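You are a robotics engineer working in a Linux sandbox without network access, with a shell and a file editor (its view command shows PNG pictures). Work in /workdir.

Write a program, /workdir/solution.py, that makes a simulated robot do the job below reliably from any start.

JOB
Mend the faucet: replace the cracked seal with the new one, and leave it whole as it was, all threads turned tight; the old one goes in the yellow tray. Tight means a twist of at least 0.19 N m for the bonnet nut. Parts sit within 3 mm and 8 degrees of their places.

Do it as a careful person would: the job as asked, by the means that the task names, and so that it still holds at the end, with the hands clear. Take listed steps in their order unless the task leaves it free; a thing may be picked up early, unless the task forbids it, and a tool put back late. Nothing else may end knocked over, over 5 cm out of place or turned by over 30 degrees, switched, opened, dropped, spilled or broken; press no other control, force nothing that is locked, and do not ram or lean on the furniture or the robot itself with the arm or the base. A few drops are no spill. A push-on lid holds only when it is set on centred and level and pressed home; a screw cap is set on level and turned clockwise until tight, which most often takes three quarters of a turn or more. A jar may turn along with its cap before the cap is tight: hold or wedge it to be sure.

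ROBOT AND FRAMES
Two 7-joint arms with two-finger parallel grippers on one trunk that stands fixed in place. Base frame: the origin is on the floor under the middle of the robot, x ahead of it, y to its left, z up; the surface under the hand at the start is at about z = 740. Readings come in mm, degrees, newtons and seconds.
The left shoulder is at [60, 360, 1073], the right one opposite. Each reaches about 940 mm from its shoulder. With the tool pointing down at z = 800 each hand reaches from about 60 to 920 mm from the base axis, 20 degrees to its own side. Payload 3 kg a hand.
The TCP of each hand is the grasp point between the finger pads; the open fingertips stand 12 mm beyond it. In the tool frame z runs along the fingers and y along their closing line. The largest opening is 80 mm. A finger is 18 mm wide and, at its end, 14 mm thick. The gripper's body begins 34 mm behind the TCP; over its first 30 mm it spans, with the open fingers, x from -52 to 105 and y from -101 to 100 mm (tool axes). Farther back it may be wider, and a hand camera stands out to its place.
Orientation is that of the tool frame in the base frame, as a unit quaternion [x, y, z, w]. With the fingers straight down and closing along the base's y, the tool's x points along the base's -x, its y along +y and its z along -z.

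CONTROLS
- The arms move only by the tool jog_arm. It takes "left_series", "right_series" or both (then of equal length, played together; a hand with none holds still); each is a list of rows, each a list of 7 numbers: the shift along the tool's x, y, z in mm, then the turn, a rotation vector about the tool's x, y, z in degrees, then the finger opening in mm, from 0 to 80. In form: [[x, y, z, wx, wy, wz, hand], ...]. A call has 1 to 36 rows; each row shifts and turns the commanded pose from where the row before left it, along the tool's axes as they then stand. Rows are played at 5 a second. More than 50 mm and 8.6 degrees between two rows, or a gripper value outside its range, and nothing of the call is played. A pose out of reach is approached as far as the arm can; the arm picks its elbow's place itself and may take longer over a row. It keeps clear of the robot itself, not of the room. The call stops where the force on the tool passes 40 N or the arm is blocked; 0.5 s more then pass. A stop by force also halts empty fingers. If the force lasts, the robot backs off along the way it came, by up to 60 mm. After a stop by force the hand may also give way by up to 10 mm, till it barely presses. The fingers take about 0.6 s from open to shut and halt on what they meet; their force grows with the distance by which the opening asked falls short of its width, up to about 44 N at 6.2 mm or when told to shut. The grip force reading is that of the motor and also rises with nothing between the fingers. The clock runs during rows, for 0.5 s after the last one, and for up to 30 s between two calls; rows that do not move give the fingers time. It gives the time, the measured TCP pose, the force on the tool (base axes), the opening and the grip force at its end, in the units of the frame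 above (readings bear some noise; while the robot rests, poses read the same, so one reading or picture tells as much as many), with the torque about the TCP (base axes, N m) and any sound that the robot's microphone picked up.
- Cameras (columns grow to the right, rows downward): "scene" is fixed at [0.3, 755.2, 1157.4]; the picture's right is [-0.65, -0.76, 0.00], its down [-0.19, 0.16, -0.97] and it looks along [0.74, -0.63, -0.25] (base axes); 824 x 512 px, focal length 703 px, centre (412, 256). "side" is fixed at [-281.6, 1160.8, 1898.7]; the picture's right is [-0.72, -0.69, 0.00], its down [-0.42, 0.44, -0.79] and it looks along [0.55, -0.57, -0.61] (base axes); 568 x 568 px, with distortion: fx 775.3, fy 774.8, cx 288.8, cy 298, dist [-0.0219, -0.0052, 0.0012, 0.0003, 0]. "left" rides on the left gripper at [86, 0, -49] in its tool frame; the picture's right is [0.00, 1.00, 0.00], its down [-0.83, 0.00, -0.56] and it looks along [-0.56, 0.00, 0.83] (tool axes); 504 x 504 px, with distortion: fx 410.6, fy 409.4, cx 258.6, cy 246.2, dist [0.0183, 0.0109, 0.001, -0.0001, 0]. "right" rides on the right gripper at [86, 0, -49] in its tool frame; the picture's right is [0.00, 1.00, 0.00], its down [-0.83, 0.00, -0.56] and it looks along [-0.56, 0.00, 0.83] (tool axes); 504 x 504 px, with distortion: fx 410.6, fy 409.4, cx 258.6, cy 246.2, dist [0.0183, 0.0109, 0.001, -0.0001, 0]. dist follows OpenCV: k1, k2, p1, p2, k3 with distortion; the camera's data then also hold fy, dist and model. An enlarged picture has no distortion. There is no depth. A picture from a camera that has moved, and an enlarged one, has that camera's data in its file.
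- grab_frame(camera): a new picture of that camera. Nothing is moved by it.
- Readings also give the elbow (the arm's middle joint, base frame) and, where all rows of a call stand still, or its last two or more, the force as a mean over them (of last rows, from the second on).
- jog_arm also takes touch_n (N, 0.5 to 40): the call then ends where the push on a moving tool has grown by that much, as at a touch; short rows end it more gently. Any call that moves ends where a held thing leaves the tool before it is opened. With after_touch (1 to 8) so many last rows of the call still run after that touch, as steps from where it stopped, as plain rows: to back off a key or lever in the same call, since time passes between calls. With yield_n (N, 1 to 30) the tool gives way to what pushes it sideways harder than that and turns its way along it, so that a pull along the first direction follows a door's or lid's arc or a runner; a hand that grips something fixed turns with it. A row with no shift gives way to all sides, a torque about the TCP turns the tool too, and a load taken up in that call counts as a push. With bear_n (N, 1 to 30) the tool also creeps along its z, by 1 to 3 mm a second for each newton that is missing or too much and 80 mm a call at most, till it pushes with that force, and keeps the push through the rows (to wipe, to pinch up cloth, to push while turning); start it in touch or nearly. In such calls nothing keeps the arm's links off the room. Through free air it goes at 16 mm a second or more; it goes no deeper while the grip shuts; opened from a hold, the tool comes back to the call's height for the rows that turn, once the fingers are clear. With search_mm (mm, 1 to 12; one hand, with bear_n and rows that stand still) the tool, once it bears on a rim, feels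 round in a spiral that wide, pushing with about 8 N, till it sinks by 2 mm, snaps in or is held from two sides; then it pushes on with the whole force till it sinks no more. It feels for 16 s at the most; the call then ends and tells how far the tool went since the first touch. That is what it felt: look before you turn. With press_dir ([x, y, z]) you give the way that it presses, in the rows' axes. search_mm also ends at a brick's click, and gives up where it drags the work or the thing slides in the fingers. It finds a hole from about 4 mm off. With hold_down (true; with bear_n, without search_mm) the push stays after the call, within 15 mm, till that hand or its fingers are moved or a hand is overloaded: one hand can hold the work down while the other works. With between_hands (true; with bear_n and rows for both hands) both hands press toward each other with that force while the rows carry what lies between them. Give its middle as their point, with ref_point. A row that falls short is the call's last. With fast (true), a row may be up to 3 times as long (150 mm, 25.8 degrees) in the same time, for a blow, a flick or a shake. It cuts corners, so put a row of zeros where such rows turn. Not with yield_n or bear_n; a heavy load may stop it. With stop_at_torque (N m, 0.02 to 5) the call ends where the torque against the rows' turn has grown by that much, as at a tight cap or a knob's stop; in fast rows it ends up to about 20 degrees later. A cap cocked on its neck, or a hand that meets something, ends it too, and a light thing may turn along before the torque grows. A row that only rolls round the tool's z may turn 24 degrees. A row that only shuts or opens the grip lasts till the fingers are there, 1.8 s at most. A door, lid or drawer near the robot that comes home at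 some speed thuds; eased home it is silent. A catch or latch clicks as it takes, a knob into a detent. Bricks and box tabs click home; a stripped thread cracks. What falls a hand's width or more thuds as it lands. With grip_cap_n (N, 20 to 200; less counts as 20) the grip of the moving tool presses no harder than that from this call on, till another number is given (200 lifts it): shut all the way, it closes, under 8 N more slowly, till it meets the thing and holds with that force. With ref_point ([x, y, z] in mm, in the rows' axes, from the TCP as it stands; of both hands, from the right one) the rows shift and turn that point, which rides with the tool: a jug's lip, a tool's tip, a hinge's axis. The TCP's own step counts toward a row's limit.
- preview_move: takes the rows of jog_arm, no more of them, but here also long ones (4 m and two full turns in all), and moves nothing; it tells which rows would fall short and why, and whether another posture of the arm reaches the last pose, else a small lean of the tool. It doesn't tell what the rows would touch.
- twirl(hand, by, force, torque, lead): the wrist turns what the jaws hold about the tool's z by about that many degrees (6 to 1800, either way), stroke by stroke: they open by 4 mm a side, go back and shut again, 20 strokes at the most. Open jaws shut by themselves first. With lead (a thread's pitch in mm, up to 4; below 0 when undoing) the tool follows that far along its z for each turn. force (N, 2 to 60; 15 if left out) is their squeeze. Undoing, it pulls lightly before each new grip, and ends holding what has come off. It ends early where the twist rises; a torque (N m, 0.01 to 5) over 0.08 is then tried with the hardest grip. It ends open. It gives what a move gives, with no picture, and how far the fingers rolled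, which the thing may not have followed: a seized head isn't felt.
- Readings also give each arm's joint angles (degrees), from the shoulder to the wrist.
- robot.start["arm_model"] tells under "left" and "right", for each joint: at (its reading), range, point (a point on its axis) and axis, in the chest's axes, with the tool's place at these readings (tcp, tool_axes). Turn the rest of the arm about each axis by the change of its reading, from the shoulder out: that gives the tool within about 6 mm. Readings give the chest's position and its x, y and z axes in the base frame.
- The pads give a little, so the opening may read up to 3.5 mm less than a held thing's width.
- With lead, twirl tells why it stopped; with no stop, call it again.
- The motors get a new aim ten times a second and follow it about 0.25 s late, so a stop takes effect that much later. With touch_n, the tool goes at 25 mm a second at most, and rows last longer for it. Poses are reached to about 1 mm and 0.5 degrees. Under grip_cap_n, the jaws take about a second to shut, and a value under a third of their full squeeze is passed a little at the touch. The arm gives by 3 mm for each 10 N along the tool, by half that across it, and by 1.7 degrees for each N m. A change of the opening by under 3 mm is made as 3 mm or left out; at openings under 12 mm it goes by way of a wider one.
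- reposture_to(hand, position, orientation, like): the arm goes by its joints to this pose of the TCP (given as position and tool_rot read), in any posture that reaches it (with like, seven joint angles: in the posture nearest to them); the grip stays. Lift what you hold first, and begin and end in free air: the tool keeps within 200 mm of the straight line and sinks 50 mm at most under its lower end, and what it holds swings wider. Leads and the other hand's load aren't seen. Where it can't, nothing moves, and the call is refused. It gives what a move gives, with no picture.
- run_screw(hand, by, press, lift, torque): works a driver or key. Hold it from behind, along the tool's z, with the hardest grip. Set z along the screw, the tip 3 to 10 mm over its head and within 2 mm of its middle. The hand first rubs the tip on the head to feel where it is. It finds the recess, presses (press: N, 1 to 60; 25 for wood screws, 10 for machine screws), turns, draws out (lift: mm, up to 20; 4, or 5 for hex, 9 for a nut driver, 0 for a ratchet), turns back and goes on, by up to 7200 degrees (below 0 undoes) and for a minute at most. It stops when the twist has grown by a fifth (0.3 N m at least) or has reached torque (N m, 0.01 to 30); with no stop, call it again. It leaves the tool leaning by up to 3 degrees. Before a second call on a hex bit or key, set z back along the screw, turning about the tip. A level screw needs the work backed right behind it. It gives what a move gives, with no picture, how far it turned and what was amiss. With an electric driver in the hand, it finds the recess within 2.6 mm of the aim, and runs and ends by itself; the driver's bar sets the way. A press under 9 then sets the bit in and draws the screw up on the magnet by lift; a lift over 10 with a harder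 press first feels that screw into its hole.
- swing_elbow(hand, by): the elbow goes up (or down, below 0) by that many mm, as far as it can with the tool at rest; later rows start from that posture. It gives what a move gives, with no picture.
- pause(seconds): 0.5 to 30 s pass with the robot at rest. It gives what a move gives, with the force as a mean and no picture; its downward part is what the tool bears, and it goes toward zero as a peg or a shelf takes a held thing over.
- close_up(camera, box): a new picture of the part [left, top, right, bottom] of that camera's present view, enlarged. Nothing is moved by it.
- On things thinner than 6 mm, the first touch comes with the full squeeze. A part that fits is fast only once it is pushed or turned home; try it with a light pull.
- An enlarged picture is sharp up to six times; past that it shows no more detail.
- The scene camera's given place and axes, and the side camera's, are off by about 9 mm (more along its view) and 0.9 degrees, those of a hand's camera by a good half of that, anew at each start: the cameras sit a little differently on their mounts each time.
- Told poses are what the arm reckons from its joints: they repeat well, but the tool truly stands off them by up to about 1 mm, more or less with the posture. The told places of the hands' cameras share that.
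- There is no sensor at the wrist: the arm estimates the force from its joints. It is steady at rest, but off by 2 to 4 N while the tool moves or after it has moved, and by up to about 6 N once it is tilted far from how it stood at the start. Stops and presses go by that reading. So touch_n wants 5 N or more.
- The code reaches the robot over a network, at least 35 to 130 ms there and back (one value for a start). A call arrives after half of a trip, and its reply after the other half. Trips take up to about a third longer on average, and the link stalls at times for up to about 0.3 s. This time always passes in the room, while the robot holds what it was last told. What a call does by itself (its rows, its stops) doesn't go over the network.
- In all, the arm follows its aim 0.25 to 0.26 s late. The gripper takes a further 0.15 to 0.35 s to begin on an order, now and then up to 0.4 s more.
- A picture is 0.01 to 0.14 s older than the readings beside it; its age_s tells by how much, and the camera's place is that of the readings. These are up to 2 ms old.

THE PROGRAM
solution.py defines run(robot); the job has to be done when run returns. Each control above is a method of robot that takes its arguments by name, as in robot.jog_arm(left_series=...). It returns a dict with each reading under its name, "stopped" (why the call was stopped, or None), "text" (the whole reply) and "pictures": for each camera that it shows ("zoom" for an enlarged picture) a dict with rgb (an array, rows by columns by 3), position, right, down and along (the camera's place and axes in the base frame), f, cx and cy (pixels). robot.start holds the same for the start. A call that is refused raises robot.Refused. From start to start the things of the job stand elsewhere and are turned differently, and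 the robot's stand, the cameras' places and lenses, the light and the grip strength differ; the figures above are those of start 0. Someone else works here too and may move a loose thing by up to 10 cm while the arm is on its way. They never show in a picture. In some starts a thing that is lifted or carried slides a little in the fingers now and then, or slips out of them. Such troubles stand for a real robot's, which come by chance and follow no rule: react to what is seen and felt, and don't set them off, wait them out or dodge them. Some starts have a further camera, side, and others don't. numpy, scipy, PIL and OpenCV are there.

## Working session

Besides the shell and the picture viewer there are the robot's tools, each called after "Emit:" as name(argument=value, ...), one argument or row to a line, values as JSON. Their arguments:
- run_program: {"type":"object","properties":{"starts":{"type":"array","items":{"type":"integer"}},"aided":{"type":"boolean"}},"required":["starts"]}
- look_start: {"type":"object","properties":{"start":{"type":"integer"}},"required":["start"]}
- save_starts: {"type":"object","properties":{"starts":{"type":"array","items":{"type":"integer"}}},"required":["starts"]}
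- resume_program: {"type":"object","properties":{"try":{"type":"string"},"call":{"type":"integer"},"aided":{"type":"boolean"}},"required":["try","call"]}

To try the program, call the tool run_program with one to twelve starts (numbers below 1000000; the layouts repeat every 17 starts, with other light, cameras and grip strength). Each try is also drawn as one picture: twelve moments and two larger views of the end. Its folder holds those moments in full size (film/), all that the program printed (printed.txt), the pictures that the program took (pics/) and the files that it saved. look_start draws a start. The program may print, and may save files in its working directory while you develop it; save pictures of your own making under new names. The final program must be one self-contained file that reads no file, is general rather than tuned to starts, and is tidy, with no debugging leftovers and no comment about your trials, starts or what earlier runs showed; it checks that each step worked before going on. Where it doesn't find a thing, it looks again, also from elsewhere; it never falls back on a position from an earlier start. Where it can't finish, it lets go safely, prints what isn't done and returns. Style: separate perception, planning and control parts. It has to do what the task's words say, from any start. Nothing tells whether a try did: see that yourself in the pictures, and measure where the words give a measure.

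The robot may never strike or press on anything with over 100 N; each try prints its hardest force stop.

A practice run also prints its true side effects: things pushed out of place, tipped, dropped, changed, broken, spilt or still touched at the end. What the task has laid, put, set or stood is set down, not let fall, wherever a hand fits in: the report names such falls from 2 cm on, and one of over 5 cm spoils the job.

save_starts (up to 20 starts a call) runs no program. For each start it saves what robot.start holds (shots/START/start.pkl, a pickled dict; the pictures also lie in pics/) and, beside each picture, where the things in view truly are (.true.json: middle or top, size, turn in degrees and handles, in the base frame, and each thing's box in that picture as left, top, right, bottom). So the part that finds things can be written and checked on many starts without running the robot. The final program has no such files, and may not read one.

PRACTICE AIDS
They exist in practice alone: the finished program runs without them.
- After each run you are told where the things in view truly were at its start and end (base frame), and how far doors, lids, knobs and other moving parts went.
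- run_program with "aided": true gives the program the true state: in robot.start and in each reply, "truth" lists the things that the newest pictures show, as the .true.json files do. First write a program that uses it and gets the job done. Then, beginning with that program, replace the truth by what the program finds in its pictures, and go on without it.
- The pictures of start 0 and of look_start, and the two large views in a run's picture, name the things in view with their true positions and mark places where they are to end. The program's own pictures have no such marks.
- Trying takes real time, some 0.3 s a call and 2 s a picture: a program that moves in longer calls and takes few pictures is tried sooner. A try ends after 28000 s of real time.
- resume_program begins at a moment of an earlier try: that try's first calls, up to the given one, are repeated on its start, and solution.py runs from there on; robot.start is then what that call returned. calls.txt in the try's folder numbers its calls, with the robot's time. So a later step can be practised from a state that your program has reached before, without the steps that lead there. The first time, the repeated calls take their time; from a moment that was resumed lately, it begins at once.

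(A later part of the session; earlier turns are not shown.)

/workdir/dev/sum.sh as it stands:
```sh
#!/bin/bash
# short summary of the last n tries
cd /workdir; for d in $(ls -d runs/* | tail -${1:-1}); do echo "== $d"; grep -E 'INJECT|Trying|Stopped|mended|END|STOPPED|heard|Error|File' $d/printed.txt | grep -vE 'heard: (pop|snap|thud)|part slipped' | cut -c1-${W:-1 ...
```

```bash
cd /workdir; H=18 W=130 dev/sum.sh 8
```

```text
== runs/061_start11
      1 INJECT sleeve (-270.2 84.9 44.8) call 59
      1 Trying again: the nut does not come away
      1 INJECT cracked seal (90.3 -198.8 135.3) call 128
      1    STOPPED 228 stopped in row 13 (left hand): the force on the tool passed its limit at 40 N (the readings are from after the stop
      1 The faucet is mended.
      1 END calls 256 t759 cpu92 elbow-359.2
== runs/061_start13
      1 INJECT handle (-159.7 4.5 121.4) call 39
      1 INJECT nut (-88.2 170.2 102.5) call 78
      1 INJECT cartridge (-39.2 38.8 140.3) call 98
      1 Trying again: something is under the cracked seal
      1 Trying again: the cracked seal is not where it should be
      7 Trying again: the fingers touched something on their way to the cracked seal
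      1 Stopped: the fingers touched something on their way to the cracked seal. Not done: lay the cracked seal in the tray, put on the ne
      1 END calls 301 t731 cpu165 elbow-364.1
== runs/061_start14
      1 INJECT nut (-0.9 -0.5 181.0) call 73
      1 INJECT cartridge (-116.3 76.2 97.9) call 108
      1 INJECT cracked seal (14.3 -27.7 148.8) call 129
      1 INJECT cracked seal (113.0 -69.8 66.5) call 155
      1    STOPPED 253 stopped in row 24 (left hand): the arm was blocked (forearm on something outside); the commanded pose is now the me
      1 Trying again: the left arm met something on its way
      8 Trying again: it found no way there; nothing moved
      1 Stopped: it found no way there; nothing moved. Not done: put on the cartridge, put on the ring, put on the nut, put on the sleeve,
      1    STOPPED 275 stopped in row 3 (left hand): the arm was blocked (forearm on something outside); the commanded pose is now the mea
      1    STOPPED 276 stopped in row 3 (left hand): the arm was blocked (forearm on something outside); the commanded pose is now the mea
      1 END calls 281 t764 cpu134 elbow-364.1
== runs/061_start15
      1 INJECT handle (-69.5 -24.3 202.8) call 39
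      1 INJECT sleeve (0.4 0.3 165.4) call 59
      1 INJECT sleeve (-29.4 5.8 206.2) call 78
      1    STOPPED 177 stopped in row 23 (right hand): the arm was blocked (forearm on something outside); the commanded pose is now the m
      1 Trying again: the right arm met something on its way
      1    STOPPED 270 stopped in row 28 (right hand): the arm was blocked; the commanded pose is now the measured one
      1 Trying again: the right arm met something on its way
      5 Trying again: the sleeve is nowhere to be seen
      1 Stopped: the sleeve is nowhere to be seen. Not done: take off the sleeve, take off the nut, take off the cartridge, lay the cracke
      1 END calls 820 t1737 cpu400 elbow-431.9
== runs/061_start3
      1 INJECT sleeve (-91.9 158.6 132.2) call 55
      1 INJECT nut (0.5 -0.7 130.8) call 76
      1 INJECT nut (-107.8 84.0 137.1) call 96
      1 Trying again: the new seal is not where it should be
      1 INJECT new seal (-79.4 -67.9 115.1) call 180
      1 The faucet is mended.
      1 END calls 302 t904 cpu134 elbow-360.2
== runs/061_start4
      1 INJECT nut (-1.0 -0.3 129.9) call 73
      1 INJECT nut (0.5 0.6 123.6) call 90
      1 INJECT cracked seal (9.0 -59.3 132.9) call 145
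      3 Trying again: the cracked seal is nowhere to be seen
      1 Trying again: the cracked seal is not where it should be
      1 INJECT cracked seal (-39.0 -35.9 171.9) call 396
      1    STOPPED 457 stopped in row 2 (left hand): the held thing left the tool; the comman
      1 The faucet is mended.
      1 END calls 559 t1588 cpu368 elbow-402.1
== runs/061_start8
      1 INJECT handle (-146.0 6.7 184.1) call 39
      1 INJECT nut (-0.5 -0.2 202.6) call 78
      1    STOPPED 129 stopped in row 21 (left hand): the held thing left the tool; the comma
      1 INJECT cracked seal (-134.0 35.3 105.9) call 151
      1 INJECT cracked seal (-18.8 -203.8 50.9) call 194
      1    STOPPED 304 stopped in row 4 (left hand): the held thing left the tool; the comman
      1 The faucet is mended.
      1 END calls 376 t1023 cpu158 elbow-429.0
== runs/061_start9
      1 Trying again: the fingers did not close on the nut
      1 INJECT nut (-23.7 -19.1 203.7) call 90
      1 Trying again: the cartridge is not where it should be
      8 Trying again: the cartridge is nowhere to be seen
      1 Stopped: the cartridge is nowhere to be seen. Not done: take off the cartridge, lay the cracked seal in the tray, put on the new s
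      1 END calls 740 t1476 cpu153 elbow-399.9
```

```bash
cd /workdir; cat src/10_geometry.py src/15_shapes.py src/20_things.py
```

```text
from contextlib import suppress
from functools import cache
from itertools import chain, cycle, islice, product

import cv2
import numpy as np
from scipy.optimize import least_squares
from scipy.spatial import ConvexHull
from scipy.spatial.transform import Rotation

# ------------------------------------------------------------------ geometry
# Lengths are in mm, angles in degrees, forces in N; places are in the base frame.

TABLE = 740.0
UP = np.array([0.0, 0.0, 1.0])
FLIP = np.diag([1.0, -1.0, -1.0])


def turn(vector):
    """The rotation matrix of a rotation vector."""
    return Rotation.from_rotvec(vector, degrees=True).as_matrix()


def turn_vector(matrix):
    return Rotation.from_matrix(matrix).as_rotvec(degrees=True)


def unit(vector):
    return vector / np.maximum(np.linalg.norm(vector, axis=-1, keepdims=True), 1e-9)


def wrap(angle, period=360.0):
    return (angle + period / 2) % period - period / 2


def bearing(vector):
    return np.degrees(np.arctan2(vector[1], vector[0]))


def swing(a, b):
    """The shortest turn that takes the unit vector a to b, as a rotation vector."""
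    axis = np.cross(a, b)
    return unit(axis) * np.degrees(np.arctan2(np.linalg.norm(axis), a @ b))


class Pose:
    """A place p and an orientation R."""

    def __init__(self, p=(0, 0, 0), R=np.eye(3)):
        self.p, self.R = np.array(p, float), np.array(R, float)

    def __matmul__(self, other):
        return Pose(self.carry(other.p), self.R @ other.R)

    def inverse(self):
        return Pose(-self.R.T @ self.p, self.R.T)

    def carry(self, points):
        """Points of this frame, in the frame above."""
        return np.asarray(points) @ self.R.T + self.p

    def local(self, points):
        """Points of the frame above, in this frame."""
        return (np.asarray(points) - self.p) @ self.R

    def moved(self, shift):
        return Pose(self.p + shift, self.R)

    def raised(self, height):
        return self.moved(UP * height)

    def at_height(self, z):
        return self.raised(z - self.p[2])

    def turned(self, vector, pivot=None):
        pivot = self.p if pivot is None else pivot
        R = turn(vector)
        return Pose(pivot + R @ (self.p - pivot), R @ self.R)

    def near(self, other, distance, angle):
        return (np.linalg.norm(self.p - other.p) < distance
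                and np.linalg.norm(turn_vector(self.R @ other.R.T)) < angle)

    @property
    def heading(self):
        return bearing(self.R[:, 0])

    @property
    def tilt(self):
        return np.linalg.norm(swing(UP, self.R[:, 2]))


def upright(point, heading=0.0):
    return Pose(point, turn(UP * heading))


def tool_pose(point, heading, lean=0.0):
    """Fingers down, the camera's side toward heading; a lean raises that side."""
    return Pose(point, turn(UP * heading) @ turn([0, -lean, 0]) @ FLIP)



class Solid:
    """The convex hull of some corners, in one colour."""

    def __init__(self, corners, colour):
        self.corners, self.colour = np.array(corners, float), colour
        self.low, self.high = self.corners.min(0), self.corners.max(0)
        hull = ConvexHull(self.corners)
        self.planes = np.unique(hull.equations.round(5), axis=0)
        marks = []
        for face, neighbours in enumerate(hull.neighbors):
            for k, other in enumerate(neighbours):
                normals = hull.equations[[face, other], :3]
                if other > face and normals[0] @ normals[1] < 0.9999:
                    a, b = self.corners[np.delete(hull.simplices[face], k)]
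                    length = np.linalg.norm(b - a)
                    count = int(min(length / 3 + 1, 30)) * (length > 0.3)
                    marks += [(a + (b - a) * (i + 0.5) / count, unit(b - a), *normals) for i in range(count)]
        self.marks = np.array(marks)

    def holds(self, points, margin):
        """Whether any of the points lies in it, or within the margin of it."""
        near = points[((points > self.low - margin) & (points < self.high + margin)).all(1)]
        return len(near) > 0 and (near @ self.planes[:, :3].T + self.planes[:, 3]).max(1).min() < margin

    def hit(self, eye, rays):
        """For each ray from the eye: how far it runs to this solid, and the normal there."""
        slope = rays @ self.planes[:, :3].T
        run = -(self.planes[:, :3] @ eye + self.planes[:, 3]) / np.where(slope == 0, 1e-12, slope)
        entries = np.where(slope < 0, run, -np.inf)
        entry, leaving = entries.max(1), np.where(slope < 0, np.inf, run).min(1)
        return np.where((entry < leaving) & (entry > 0), entry, np.inf), self.planes[entries.argmax(1), :3]


def rod(a, b, width, colour, end_width=None, sides=32):
    """A round or many-sided bar from a to b; plain numbers are heights on the z axis."""
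    a, b = (UP * end if np.isscalar(end) else np.array(end, float) for end in (a, b))
    angles = (np.arange(sides) + 0.5) * 2 * np.pi / sides
    rim = np.c_[np.cos(angles), np.sin(angles), 0 * angles] @ turn(swing(UP, unit(b - a))).T / 2
    return Solid([*(a + rim * width), *(b + rim * (end_width or width))], colour)


def block(xs, ys, zs, colour):
    return Solid([(x, y, z) for x in xs for y in ys for z in zs], colour)


def spot(x, y, z, width, colour=None, sides=24):
    """A mark or the mouth of a hole on a level face."""
    return rod((x, y, z - 0.05), (x, y, z + 0.05), width, colour, sides=sides)


class Shape:
    """Solids that move as one. berth is the room to leave round them; where their own edges are too
    soft to be seen, those of a hull stand in."""

    def __init__(self, *solids, berth=0.0, hull=None):
        self.solids, self.berth = solids, berth
        self.corners = np.vstack([solid.corners for solid in solids])
        self.marks = np.vstack([solid.marks for solid in ([hull] if hull else solids)])
        self.low, self.high = self.corners.min(0), self.corners.max(0)
        self.middle = (self.low + self.high) / 2
        self.radius = np.linalg.norm(self.corners - self.middle, axis=1).max()

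    def placed(self, pose):
        return [Solid(pose.carry(solid.corners), solid.colour) for solid in self.solids]

    def lowest(self, pose):
        return pose.carry(self.corners)[:, 2].min()

    def resting(self, pose, level=TABLE):
        """The pose, raised or lowered till the shape just touches that level."""
        return pose.raised(level - self.lowest(pose))

    def pierced(self, other, pose, margin):
        """Whether an edge of the other shape, at this pose in our frame, comes within the margin."""
        corners = pose.carry(other.corners)
        if (corners.min(0) > self.high + margin).any() or (corners.max(0) < self.low - margin).any():
            return False
        points = np.vstack([corners, pose.carry(other.marks[::2, 0])])
        points = points[((points > self.low - margin) & (points < self.high + margin)).all(1)]
        return len(points) > 0 and any(solid.holds(points, margin) for solid in self.solids)

    def meets(self, pose, other, other_pose, margin):
        margin += self.berth + other.berth
        apart = np.linalg.norm(pose.carry(self.middle) - other_pose.carry(other.middle))
        if apart > self.radius + other.radius + margin:
            return False
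        between = pose.inverse() @ other_pose
        return self.pierced(other, between, margin) or other.pierced(self, between.inverse(), margin)

    def hit(self, pose, eye, rays):
        """For each ray from the eye: how far it runs to the shape, the solid it meets, the normal."""
        runs, normals = zip(*(solid.hit(pose.local(eye), rays @ pose.R) for solid in self.solids))
        first, every = np.argmin(runs, axis=0), np.arange(len(rays))
        return np.array(runs)[first, every], first, np.array(normals)[first, every] @ pose.R.T

    def edges(self, pose, eye):
        """Points on the outline and the creases that face the eye, and their directions."""
        points, directions, left, right = self.marks.transpose(1, 0, 2)
        sight = unit(pose.local(eye) - points)
        facing = np.array([(left * sight).sum(1), (right * sight).sum(1)])
        crease = (left * right).sum(1) < 0.93
        chosen = np.where(crease, facing.max(0) > 0.1, facing.prod(0) < 0)
        return points[chosen], directions[chosen]


# -------------------------------------------------------------------- things
# Each shape stands on z = 0 with its axis along z; the faucet's spout and lever point along x.

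def seal(colour):
    holes = [spot(x, y, z, width) for z in (0, 9.2)
             for x, y, width in ((0, 11, 5.7), (0, -11, 5.7), (8.5, 0, 7.5), (-8.5, 0, 7.5))]
    return Shape(rod(0, 9.2, 34.1, colour), *holes)


def ring(foot):
    return [rod(foot, foot + 8.3, 34.6, "red"), spot(0, 0, foot, 22.3), spot(0, 0, foot + 8.3, 22.3)]


def stand(side):
    """Half of the faucet's stand: a leg, a foot and a hose."""
    tip, cuff = (33 * side, -145, 6.5), (30 * side, -129, 6.5)
    return [block((44.3 * side, 49.5 * side), (-44.7, 44.7), (0, 42), "navy"),
            block((49.5 * side, 76 * side), (-44.7, 44.7), (0, 4.3), "navy"),
            rod((12 * side, -35, 12), cuff, 10, "grey", sides=20),
            rod(cuff, tip, 13, "red" if side > 0 else "blue", sides=20)]


def tray():
    """A floor and four walls that flare a little, in a hull with round corners."""
    flares = ((0, 3), (24, 0))
    walls = [Solid(upright((0, 0, 0), heading).carry([(far - inward - flare, side * (half - flare - 4), z)
                   for (z, flare), inward, side in product(flares, (0.3, 3), (1, -1))]), "brass")
             for far, half, heading in ((64, 50, 0), (50, 64, 90), (64, 50, 180), (50, 64, 270))]
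    hull = Solid([(x * (55 - flare + 9 * np.cos(angle)), y * (41 - flare + 9 * np.sin(angle)), z)
                  for (z, flare), x, y, angle in product(flares, (1, -1), (1, -1), np.linspace(0, np.pi / 2, 6))], None)
    return Shape(block((-59, 59), (-45, 45), (0, 0.5), "brass"), *walls, berth=2.5, hull=hull)


SEAT = Shape(rod(97.6, 116, 39, "brass"), spot(7.7, 0, 116, 6.8), spot(-7.7, 0, 116, 6.8),
             *[rod((0, y, 116), (0, y, 130.5), 5, "brass", sides=20) for y in (11, -11)])
BODY = Shape(block((-44.3, 44.3), (-44.7, 44.7), (37, 42), "navy"), *stand(1), *stand(-1),
             rod(42, 44.3, 62, None), rod(42, 97.6, 55, "chrome"), *SEAT.solids,
             rod((20, 0, 74), (180, 0, 104), 20.3, "chrome", sides=20),
             rod((178, 0, 68), (178, 0, 108), 22, None, sides=20))
CARTRIDGE = Shape(rod(0, 7.8, 35, None), rod(7.8, 31.4, 35, "grey"), rod(31.4, 40.8, 21.7, "grey"),
                  block((-4.4, 4.4), (-4.4, 4.4), (40.8, 69), "brass"))
RINGED_CARTRIDGE = Shape(*CARTRIDGE.solids, *ring(31.4))
NUT = Shape(rod(0, 63.7, 48.1, "brass", sides=12), rod(63.7, 65, 48.1, "brass", 46.2, sides=12),
            spot(0, 0, 65, 23.8, sides=12), spot(0, 0, 0, 41, sides=12))
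SLEEVE = Shape(rod(0, 72.3, 56.1, "chrome"), rod(72.3, 78.4, 56.1, "chrome", 46.1),
               rod(78.4, 80.3, 46.1, "chrome", 21), spot(0, 0, 80.3, 20.5), spot(0, 0, 0, 51))
HANDLE = Shape(rod(0, 20.1, 39.2, "chrome"), rod(20.1, 24.2, 39.2, "chrome", 30.1),
               Solid([(x, y, top - down) for x, top in ((10, 20.9), (91.7, 35.9))
                      for y in (-8, 8) for down in (0, 5.8)], "chrome"),
               spot(0, 5, 24.2, 5.4, "red"), spot(0, -5, 24.2, 5.4, "blue"))
LEAFLET = Shape(Solid([(x + back, y, z) for x, z in ((-96, 0), (52, 265))
                       for y in (-210, 210) for back in (0, 2)], "grey"),
                block((-94, 96), (-210, 210), (0, 2), "grey"), berth=8)

# The gripper in its tool frame; the wrist and the forearm, each along its own axis.
CAMERA = np.array([86.0, 0.0, -49.0])
FINGER = Shape(block((-9, 9), (0, 14), (-12, 12), None),
               Solid([(x, y, z) for x in (-10, 10) for y, z in ((1, -12), (15, -5), (1, -36), (27, -36))], None))
HAND = Shape(block((-21, 21), (-101, 101), (-105, -34), None), block((-53, -21), (-20, 20), (-105, -55), None),
             Solid([(x, y, z) for x, z in ((105, -56), (91, -35), (69, -50), (90, -78), (20, -115), (20, -85))
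                    for y in (-14, 14)], None),
             rod(-105, -260, 90, None, sides=12))
WRIST = Shape(rod(-58, 112, 97, None, sides=16), rod(112, 131, 97, None, 72, sides=16), berth=4)
FOREARM = Shape(rod((85, 0, 0), (60, 0, 220), 84, None, sides=12), rod(190, 390, 120, None, sides=12), berth=15)


def fingers(pose, gap):
    return [(FINGER, pose @ upright((0, side * gap / 2, 0), 90 - side * 90)) for side in (1, -1)]


STANDING, LYING, INVERTED = (0, 0, 0), (0, 90, 0), (180, 0, 0)
PITCH, THREAD_LENGTH = 1.5, 6.3


class Thing:
    """Something in the room: its shape, the colour to find it by, and its pose once that is known.
    rests are the turns that lay it in the ways it may lie; it looks alike every period degrees, and
    spread is the range of headings that it may stand at."""

    def __init__(self, name, shape, colour, period=360, rests=(STANDING,), spread=360):
        self.name, self.shape, self.colour, self.period, self.rests = name, shape, colour, period, rests
        self.shapes, self.spread = [shape], min(spread, period)
        self.pose, self.fitted, self.last_pose = None, False, None

    @property
    def middle(self):
        return (self.pose or self.last_pose).carry(self.shape.middle)

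    def put(self, pose, fitted=False):
        self.pose, self.fitted, self.last_pose = pose, fitted, None

    def lose(self):
        self.pose, self.fitted, self.last_pose = None, False, self.pose or self.last_pose

    def found(self, pose, fitted=False):
        """Of the poses that look like this one, takes that which is nearest to how it stood before."""
        turned = (pose.inverse() @ self.last_pose).heading
        self.put(pose @ upright((0, 0, 0), turned - wrap(turned, self.period)), fitted)

    def postures(self, rest, place, level):
        """The poses in which it may rest in that way, with its middle over that place."""
        tipped = Pose(R=turn(rest))
        spread = self.spread if abs(tipped.R[2, 2]) > 0.9 else 360
        for heading in np.arange(0, spread, 20) - spread // 2:
            pose = tipped.turned(UP * heading)
            yield self.shape.resting(pose.moved(place - pose.carry(self.shape.middle)), level)

    def upward(self, rest, near):
        """Its own direction that points up in that rest; where it can roll, the one nearest to near."""
        rolls = rest is LYING and self.period < 360
        return unit(near * (1, 1, 0) + (1e-6, 0, 0)) if rolls else turn(rest)[2]

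    def settled(self, pose, level):
        """How it comes to rest on that level when it is let go at this pose."""
        now = pose.R[2]
        up = max((self.upward(rest, now) for rest in self.rests), key=lambda up: up @ now)
        return self.shape.resting(pose.turned(swing(pose.R @ up, UP), pose.carry(self.shape.middle)), level)

    def both_ways(self, pose):
        """The pose and, where it lies on its side, that with its ends swapped."""
        return [pose, pose.turned(UP * 180, pose.carry(self.shape.middle))][:1 + (abs(pose.R[2, 2]) < 0.5)]

    def spun(self, pose):
        """The pose turned about its axis in those ways that only small marks tell apart."""
        spins = np.arange(15, self.period, 15) if self.period < 360 and self.shape.radius < 60 else []
        return [pose @ upright((0, 0, 0), wrap(spin, self.period)) for spin in spins]


class Part(Thing):
    """A part of the faucet. seat is the height of its foot when fitted; it may stop leeway above that
    when it is set on, and it fits alike every key degrees. grips are the heights on it where the fingers
    may take it, the usual one first. It is width wide there; on a soft part they close only to squeeze."""

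    def __init__(self, *looks, seat, grips, width, squeeze=0.0, key=None, leeway=3):
        super().__init__(*looks)
        self.seat, self.grips, self.width, self.squeeze = Pose(UP * seat), grips, width, squeeze
        self.key, self.leeway = key or self.period, leeway
        self.opening = min(width + 22, 80)

    def perches(self, seat):
        """The poses in which it may have stopped on its way down to the seat; a soft part may also tip."""
        tips = product((-40, -20, 20, 40), seat.R.T[:2]) if self.squeeze else ()
        return [*(seat.raised(height) for height in (0, 5, 10, 14)),
                *(seat.raised(9).turned(axis * angle, seat.carry(UP * 13)) for angle, axis in tips)]


class Bench:
    """What is known of the table and of all that stands on it."""

    def __init__(self):
        two_ways, three_ways = (STANDING, LYING), (STANDING, LYING, INVERTED)
        on_edge = [turn_vector(turn((0, 7, 0)) @ turn((angle, 0, 0))) for angle in (90, -90)]
        on_its_back = turn_vector(turn((0, -6, 0)) @ turn(INVERTED))
        self.faucet = Thing("faucet", BODY, "navy")
        self.tray = Thing("tray", tray(), "brass", 180)
        self.leaflet = Thing("leaflet", LEAFLET, "grey", spread=80)
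        self.old_seal = Part("cracked seal", seal("brown"), "brown", 180, two_ways,
                             seat=116, grips=[14], width=34, squeeze=31)
        self.new_seal = Part("new seal", seal("blue"), "blue", 180, two_ways,
                             seat=116, grips=[13.5], width=34, squeeze=32, leeway=4)
        self.cartridge = Part("cartridge", RINGED_CARTRIDGE, "brass", 90, two_ways,
                              seat=125, grips=[38, 33, 20], width=35, key=360)
        self.ring = Part("ring", Shape(*ring(0)), "red", 1, two_ways,
                         seat=156.4, grips=[13.5], width=34.6, squeeze=32)
        self.nut = Part("nut", NUT, "brass", 30, three_ways,
                        seat=104, grips=[59, 47, 32, 18, 6], width=48, leeway=9)
        self.sleeve = Part("sleeve", SLEEVE, "grey", 1, three_ways,
                           seat=98, grips=[75.5, 62, 40, 18, 5], width=56, leeway=9)
        self.handle = Part("handle", HANDLE, "grey", 360, [STANDING, *on_edge, on_its_back],
                           seat=181, grips=[15, 1], width=39)
        self.cartridge.shapes.append(CARTRIDGE)
        self.handle.seat = Pose((-0.3, 0, 180.4), turn((0, 4, 0)))
        self.parts = [self.old_seal, self.new_seal, self.cartridge, self.ring, self.nut, self.sleeve, self.handle]
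        self.things = [self.faucet, self.tray, self.leaflet, *self.parts]
        self.whole = Thing("faucet", Shape(*BODY.solids, *SLEEVE.placed(self.sleeve.seat),
                                           *HANDLE.placed(self.handle.seat)), "navy")
        self.bounds, self.walls = None, []

    def enclose(self, bounds):
        """Notes the table's bounds; a wall may stand at each of its sides but the robot's."""
        (_, right), (far, left) = self.bounds = bounds
        spans = [((far - 20, far + 300), (right, left)),
                 ((-500, far), (right - 300, right + 10)), ((-500, far), (left - 10, left + 300))]
        self.walls = [(Shape(block(xs, ys, (TABLE, 2000), "grey"), berth=15), Pose()) for xs, ys in spans]

    def known(self, but=None):
        """The shape and pose of everything whose place is known."""
        return self.walls + [(thing.shape, thing.pose) for thing in self.things
                             if thing.pose is not None and thing is not but]

    def loose_near(self, point, distance):
        """The parts that lie about within that distance of a point."""
        return [part for part in self.parts if part.pose and not part.fitted
                and np.linalg.norm((part.middle - point)[:2]) < distance]

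    def seat(self, part):
        return self.faucet.pose @ part.seat

    def seat_is_open(self, part):
        """Whether the parts that go under it are fitted, and none of those that go over it."""
        if part not in self.parts:
            return False
        fitted = [other for other in self.parts if other.fitted]
        if self.cartridge.fitted and self.cartridge.shape is RINGED_CARTRIDGE:
            fitted.append(self.ring)
        return len(fitted) == max(self.parts.index(part) - 1, 0)

    def seated(self, part):
        """Whether the part was seen to be all the way down and square on its seat."""
        off = self.seat(part).inverse() @ part.pose
        askew = wrap(off.heading, part.period) if part.key > 30 else 0
        return part.fitted and np.linalg.norm(off.p) < 2.3 and off.tilt < 5 and abs(askew) < 6

    def in_tray(self, point):
        return self.tray.pose is not None and (np.abs(self.tray.pose.local(point)) < (55, 40, 30)).all()

    def level(self, point):
        """The height of what lies under a point near the table."""
        return TABLE + 4.5 * self.in_tray(point)
```

```bash
cd /workdir; cat src/30_perception.py
```

```text
# ---------------------------------------------------------------- perception

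# Each colour's range of greenness and of warmth, as log ratios counted from the table's own.
COLOURS = {
    "table": ((-0.045, 0.2), (-0.2, 0.25)),
    "grey": ((-0.25, -0.05), (-0.17, 0.33)),
    "navy": ((-0.25, 0.0), (-0.7, -0.13)),
    "blue": ((-0.3, 0.4), (-4.0, -0.55)),
    "red": ((-3.0, -0.35), (0.4, 4.0)),
    "brown": ((-0.25, 0.03), (0.3, 1.1)),
    "brass": ((0.06, 2.0), (0.5, 4.0)),
}
SHADES = {**{name: name for name in COLOURS}, "chrome": "grey"}
NUMBERS = {name: list(COLOURS).index(shade) for name, shade in SHADES.items()}


class Camera:
    """A hand's camera: how it sits off its told place, and the tint in which it shows the table."""

    def __init__(self):
        self.mount, self.cast = Pose(), None

    def balance(self, tints):
        """Takes the cast out of a picture's tints; the first picture has to show mostly table."""
        if self.cast is None:
            pixels = tints.reshape(-1, 2)
            self.cast = np.median(pixels[pixels[:, 0] > np.percentile(pixels[:, 0], 30)], axis=0)
        return tints - self.cast


class View:
    """One picture freed of distortion, its camera's pose, and the fingers that stand in it."""

    def __init__(self, picture, camera, fingers=()):
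        self.focus = np.array([picture["f"], picture.get("fy", picture["f"])])
        self.centre = np.array([picture["cx"], picture["cy"]])
        axes = np.transpose([picture["right"], picture["down"], picture["along"]])
        self.told = Pose(picture["position"], Rotation.from_matrix(axes).as_matrix())
        self.camera, self.fingers = self.told @ camera.mount, list(fingers)
        lens = np.eye(3)
        lens[[0, 1], [0, 1]], lens[:2, 2] = self.focus, self.centre
        rgb = cv2.undistort(np.float32(picture["rgb"]), lens, np.array(picture.get("dist", [0.0] * 5)))
        self.size = np.array(rgb.shape[1::-1])
        self.image = cv2.GaussianBlur(np.log(rgb + 30), (0, 0), 0.8)
        red, green, blue = cv2.split(np.log(cv2.GaussianBlur(rgb, (0, 0), 1.5) + 4))
        self.tints = camera.balance(np.dstack([green - (red + blue) / 2, red - blue]))
        hidden = [self.cover(pose.carry(solid.corners)) for shape, pose in self.fingers for solid in shape.solids]
        self.colours = {name: self.likeness(*ranges) * ~np.any(hidden, axis=0) for name, ranges in COLOURS.items()}

    def likeness(self, greenness, warmth):
        """For each pixel, from 1 (well within these ranges) to -1."""
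        low, high = np.transpose([greenness, warmth])
        within = np.minimum(self.tints - low, high - self.tints) / (0.02, 0.08)
        return np.float32(within.min(2).clip(-1, 1))

    def project(self, points):
        """The pixels of points, and how many pixels a millimetre spans there."""
        local = self.camera.local(points)
        depth = np.maximum(local[..., 2], 1e-3)
        return local[..., :2] / depth[..., None] * self.focus + self.centre, self.focus[0] / depth

    def holds(self, pixels):
        return ((pixels > 5) & (pixels < self.size - 6)).all(-1)

    def cover(self, corners):
        """The pixels that a convex solid with these corners covers, and a few more round them."""
        ahead = self.camera.local(corners)[:, 2] - 15
        front, back = corners[ahead > 0], corners[ahead <= 0]
        share = ahead[ahead > 0, None] / (ahead[ahead > 0, None] - ahead[ahead <= 0])
        cuts = front[:, None] + share[..., None] * (back - front[:, None])
        mask = np.zeros(self.size[::-1], np.uint8)
        if len(front):
            hull = cv2.convexHull(np.int32(self.project(np.vstack([front, *cuts]))[0]))
            cv2.polylines(cv2.fillConvexPoly(mask, hull, 1), [hull], True, 1, 9)
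        return mask > 0

    def nearest(self, things, rays):
        """How far each ray runs till it meets a finger or one of the placed shapes."""
        runs = [shape.hit(pose, self.camera.p, rays)[0] for shape, pose in [*self.fingers, *things]]
        return np.min([np.full(len(rays), np.inf), *runs], axis=0)


def sample(image, pixels):
    pixels = np.float32(pixels)
    return cv2.remap(image, pixels[..., 0], pixels[..., 1], cv2.INTER_LINEAR, borderMode=cv2.BORDER_REPLICATE)


class Outline:
    """A shape's visible edges in a view, each point paired with the sharp edge nearest to it."""

    def __init__(self, view, shape, pose, others, reach):
        points, directions = shape.edges(pose, view.camera.p)
        sight = pose.carry(points) - view.camera.p
        pixels, scale = view.project(pose.carry(points))
        seen = view.holds(pixels)
        seen[seen] = (view.nearest([(shape, pose), *others], unit(sight[seen]))
                      > np.linalg.norm(sight[seen], axis=1) - 0.5)
        self.view, self.points = view, points[seen]
        pixels, scale = pixels[seen], scale[seen]
        along = unit(view.project(pose.carry(self.points + directions[seen]))[0] - pixels)
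        self.normals = along[:, ::-1] * (1, -1)
        self.targets, self.weights = pixels, np.zeros(len(pixels))
        if len(pixels):
            spread = np.maximum(reach * scale, 1.5)
            offsets, self.weights = self.search(pixels, along, spread)
            self.targets = pixels + self.normals * offsets[:, None]
        self.grain = np.maximum(0.15 * scale, 0.5)

    def search(self, pixels, along, spread):
        """Looks across the edges; a shadow's soft border is told from a thing's by its width."""
        half = int(min(2.5 * spread.max(), 50)) + 6
        steps = np.arange(-half, half + 1)
        across = pixels[:, None] + self.normals[:, None] * steps[:, None]
        profiles = np.mean([sample(self.view.image, across + along[:, None] * k) for k in (-2, 0, 2)], axis=0)
        slopes = np.gradient(profiles, axis=1)
        soft = cv2.GaussianBlur(slopes, (17, 1), 4.0)
        tint = slopes - slopes.mean(2, keepdims=True)
        strength = np.linalg.norm(slopes - soft + 1.5 * tint, axis=2) * ((slopes * (slopes - soft)).sum(2) > 0)
        before, here, after = strength[:, :-2], strength[:, 1:-1], strength[:, 2:]
        merit = (here / (here + 0.04) * np.exp(-(steps[1:-1] / spread[:, None]) ** 2 / 2)
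                 * (here >= before) * (here > after) * self.view.holds(across[:, 1:-1]))
        best = np.arange(len(pixels)), merit.argmax(1)
        before, here, after = before[best], here[best], after[best]
        finer = (after - before) / (2 * np.maximum(2 * here - before - after, 1e-6))
        return steps[1:-1][best[1]] + finer.clip(-1, 1), (merit[best] > 0) * here ** 2 / (here ** 2 + 0.025 ** 2)

    def misses(self, pose):
        pixels = self.view.project(pose.carry(self.points))[0]
        return ((pixels - self.targets) * self.normals).sum(1) / self.grain


def fit_outline(views, shape, pose, slack, others=(), reaches=(3.0, 2.0, 1.2, 0.8, 0.5), axes=np.eye(3)):
    """Draws a pose onto the edges in the views; slack is how far it may shift and turn along the axes.
    Returns the pose and the share of its edges that the pictures bear out."""
    def posed(by):
        shift, twist = (by * slack).reshape(2, 3) @ axes.T
        return pose.turned(twist, pose.carry(shape.middle)).moved(shift)

    def misses(by):
        place = posed(by)
        return np.concatenate([outline.misses(place) for outline in outlines])

    change, ones = np.zeros(6), np.eye(6)
    for reach in reaches:
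        outlines = [Outline(view, shape, posed(change), others, reach) for view in views]
        trust = np.concatenate([outline.weights for outline in outlines])
        for _ in range(3):
            miss = misses(change)
            slopes = np.transpose([(misses(change + step) - miss) / 1e-3 for step in ones * 1e-3])
            weighted = slopes.T * 0.1 * trust / (1 + (miss / (3 * reach)) ** 2) ** 2
            change = change - np.linalg.solve(weighted @ slopes + ones, weighted @ miss + change)
    return posed(change), trust @ np.exp(-(misses(change) / 2.5) ** 2) / max(len(trust), 30)


def best(fits):
    return max(fits, key=lambda fit: fit[1])


class Evidence:
    """A view's colours, less what the things already known account for."""

    def __init__(self, view, known):
        self.view, self.known = view, known
        maps = {name: image.copy() for name, image in view.colours.items()}
        for shape, pose in known:
            for solid in shape.solids:
                covered = view.cover(pose.carry(solid.corners))
                names = [SHADES[solid.colour]] if solid.colour else ["grey", "navy", "brown"]
                for name in names + ["navy"] * (solid.colour == "chrome"):
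                    np.maximum(maps["table"], view.colours[name], out=maps["table"], where=covered)
                    np.minimum(maps[name], 0, out=maps[name], where=covered)
        self.maps = np.pad([maps[name] for name in COLOURS], ((0, 0), (1, 1), (1, 1)))

    def at(self, points, colours):
        """How well each point shows the colour of that number; 0 outside the picture."""
        pixels = (self.view.project(points)[0] + 1.5).clip(0, self.view.size + 1).astype(int)
        return self.maps[colours, pixels[..., 1], pixels[..., 0]]

    def merit(self, shape, pose, shifts):
        """For each shift of the pose: does the shape show its colours, with the table's round it?"""
        eye, middle = self.view.camera.p, pose.carry(shape.middle)
        pixel, scale = self.view.project(middle)
        if scale > 20 or (np.abs(pixel - self.view.centre) > self.view.size / 2 + scale * shape.radius).any():
            return np.zeros(len(shifts))
        side = np.linspace(-1.25, 1.25, 36) * shape.radius
        sheet = np.stack([*np.meshgrid(side, side), np.zeros((36, 36))], -1).reshape(-1, 3)
        rays = unit(Pose(middle, turn(swing(UP, unit(eye - middle)))).carry(sheet) - eye)
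        runs, solids, normals = shape.hit(pose, eye, rays)
        inside = np.isfinite(runs)
        around = (cv2.dilate(np.uint8(inside.reshape(36, 36)), np.ones((5, 5))).ravel() > 0) & ~inside
        runs[~inside] = np.linalg.norm(middle - eye)
        colours = np.array([solid.colour or "" for solid in shape.solids])[solids]
        mirrored = rays[:, 2] - 2 * (rays * normals).sum(1) * normals[:, 2]
        inside &= (colours != "") & ((colours != "chrome") | (mirrored > 0.15))
        weights = 0.7 * inside / max(inside.sum(), 1) + 0.3 * around / max(around.sum(), 1)
        used = np.flatnonzero(weights)
        used = used[self.view.nearest(self.known, rays[used]) > runs[used] - 8]
        numbers = [NUMBERS[colours[i] if inside[i] else "table"] for i in used]
        points = eye + rays[used] * runs[used, None]
        return self.at(points + shifts[:, None], np.array(numbers, int)) @ weights[used]


def square(half, count):
    """A level grid of shifts."""
    side = np.linspace(-half, half, count)
    return np.array([(x, y, 0) for x in side for y in side])


def level_grid(bounds, z):
    xs, ys = (np.arange(low, high, 5.0) for low, high in zip(*bounds))
    return np.stack(np.meshgrid(xs, ys, z, indexing="ij"), -1)[:, :, 0]


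def table_bounds(views):
    """The lowest and the highest x and y of the table top, as far as the views show it."""
    grid = level_grid([(0, -1200), (1500, 1200)], TABLE)
    shown = np.max([Evidence(view, []).at(grid, NUMBERS["table"]) for view in views], axis=0) > 0.5
    _, patches = cv2.connectedComponents(cv2.morphologyEx(np.uint8(shown), cv2.MORPH_OPEN, np.ones((9, 9))))
    top = grid[patches == np.bincount(patches.ravel())[1:].argmax() + 1, :2]
    return np.percentile(top, (0.3, 99.7), axis=0)


def likely_places(evidence, thing, bounds, count):
    """The places within the bounds where the most of the thing's colour is unaccounted for."""
    grid, size = level_grid(bounds, TABLE + min(thing.shape.middle[2], 40)), min(thing.shape.radius, 150)
    shown = np.max([item.at(grid, NUMBERS[thing.colour]) for item in evidence], axis=0).clip(0)
    shown = cv2.GaussianBlur(shown, (0, 0), size / 15, borderType=cv2.BORDER_CONSTANT)
    places = []
    while len(places) < count and shown.max() > 0.05:
        places.append(grid.reshape(-1, 3)[shown.argmax()])
        shown[np.linalg.norm(grid - places[-1], axis=2) < 1.2 * size] = 0
    return places


def match_colours(evidence, shape, guesses, span, turn_span):
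    """Slides and turns the guesses to where the colours agree best; gives (pose, merit), best first."""
    def slid(pose, shifts):
        merit = sum(item.merit(shape, pose, shifts) for item in evidence)
        return pose.moved(shifts[merit.argmax()]), merit.max()

    fits = sorted((slid(guess, square(span, 15)) for guess in guesses), key=lambda fit: -fit[1])[:5]
    for share in (0.5, 0.25, 0.12):
        fits = [best(slid(pose.turned(UP * angle, pose.carry(shape.middle)), square(span * share / 2, 7))
                     for angle in {-share * turn_span, 0.0, share * turn_span}) for pose, _ in fits]
    return sorted(fits, key=lambda fit: -fit[1])[:3]


def fit_thing(views, thing, guesses, slack, known):
    """The best fit of a thing from any of the guesses, turned about its axis as its marks show."""
    reaches = np.array([4.0, 2.5, 1.5, 0.9, 0.5]) * max(thing.shape.radius / 80, 1)
    pose, support = best(fit_outline(views, thing.shape, guess, slack, known, reaches) for guess in guesses)
    spins = [fit_outline(views, thing.shape, spun, slack, known, reaches[2:]) for spun in thing.spun(pose)]
    return best([(pose, support + 0.005), *spins])


def colour_merit(evidence, thing, pose):
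    return max(item.merit(thing.shape, pose, np.zeros((1, 3)))[0] for item in evidence)


def fit_resting(evidence, thing, guesses):
    """Fits a thing that rests near one of the guesses, and scores it by its edges and its colours.
    Several views may also show that a part lies propped on something."""
    views, known = [item.view for item in evidence], evidence[0].known
    slack = (5, 5, 0.5, 0.3, 0.3, 10) if abs(guesses[0].R[2, 2]) > 0.999 else (5, 5, 1.5, 5, 5, 10)
    pose, support = fit_thing(views, thing, guesses, slack, known)
    if len(views) > 1 and isinstance(thing, Part):
        propped, propped_support = fit_outline(views, thing.shape, pose, (5, 5, 4, 12, 12, 12), known, (6, 4, 2, 1, 0.5))
        if propped_support > support + 0.12 and thing.shape.lowest(propped) > TABLE - 2:
            pose, support = propped, propped_support
    return pose, support * colour_merit(evidence, thing, pose)


def identify(views, thing, known, bounds, level=TABLE):
    """Where within the bounds the thing most likely rests, and its score there."""
    evidence = [Evidence(view, known) for view in views]
    places, matches = likely_places(evidence, thing, bounds, 3), []
    for rest in thing.rests:
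        guesses = [pose for place in places for pose in thing.postures(rest, place, level)]
        matches += match_colours(evidence, thing.shape, guesses, min(0.8 * thing.shape.radius, 120), 20)
    least = 0.6 * max([merit for _, merit in matches], default=0)
    return best([(None, 0.0), *(fit_resting(evidence, thing, thing.both_ways(pose))
                                for pose, merit in matches if merit > least)])


def track(view, thing, known):
    """The pose and score of a thing that should rest about where it was seen or put."""
    evidence = [Evidence(view, known)]
    nearby, _ = match_colours(evidence, thing.shape, [thing.pose], 14, 8)[0]
    return fit_resting(evidence, thing, [thing.pose, nearby])


def fit_stacked(views, part, guesses, known, slack=(0.5, 0.5, 3, 2, 2, 6)):
    """The pose and score of a part on the faucet; its score is nil where the colours speak against it."""
    pose, support = fit_thing(views, part, guesses, slack, known)
    return pose, support * (colour_merit([Evidence(view, known) for view in views], part, pose) > -0.05)


def fit_held(view, part, pose, known):
    """The pose and score of a part that should be in the fingers, but may have slid down in them. One picture
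    tells little of its distance: only a hard part's clear shift toward the camera or away is believed."""
    def fit(play):
        return best(fit_outline([view], part.shape, pose.raised(height), (3, play, 3, 3, 3, 5), known, axes=axes)
                    for height in (0, -4, -9))

    axes = turn(UP * view.camera.heading)
    slid = fit(0.1)
    free = slid if part.squeeze else fit(3)
    return free if abs((free[0].p - pose.p) @ axes[:, 1]) > 2.5 and free[1] > slid[1] + 0.1 else slid


def calibrate(views, shape, pose, slack):
    """From one camera's views of an upright shape from several sides: the camera's true mount, the
    shape's pose (slack is how far it may shift), and how well the pictures bear them out."""
    def posed(by):
        mount = Pose(by[:3] * (4, 4, 6), turn(by[3:6] * 0.45))
        return mount, pose.turned(UP * by[6] * slack / 3).moved((*by[7:] * slack, 0))

    def misses(by):
        mount, place = posed(by)
        return np.concatenate([by, *(weight * ((told @ mount).carry(points) - place.carry(anchors)).ravel()
                                     for told, points, weight in sightings)])

    anchors = np.array([(-40, -40, 20), (40, -40, 170), (40, 40, 20), (-40, 40, 170)])
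    change = np.zeros(9)
    for _ in range(2):
        mount, place = posed(change)
        sightings = []
        for view in views:
            view.camera = view.told @ mount
            guesses = place, match_colours([Evidence(view, [])], shape, [place], 20, 0)[0][0]
            own, support = best(fit_outline([view], shape, guess, (8, 8, 8, 0.3, 0.3, 1), (), (7, 5, 3, 2, 1.2, 0.7))
                                for guess in guesses)
            weight = 1400 * support ** 3 / np.linalg.norm(own.p - view.camera.p)
            sightings.append((view.told, view.camera.local(own.carry(anchors)), weight))
        change = least_squares(misses, change, loss="soft_l1").x
    mount, place = posed(change)
    for view in views:
        view.camera = view.told @ mount
    return mount, place, fit_outline(views, shape, place, np.zeros(6), (), [0.7])[1]
```

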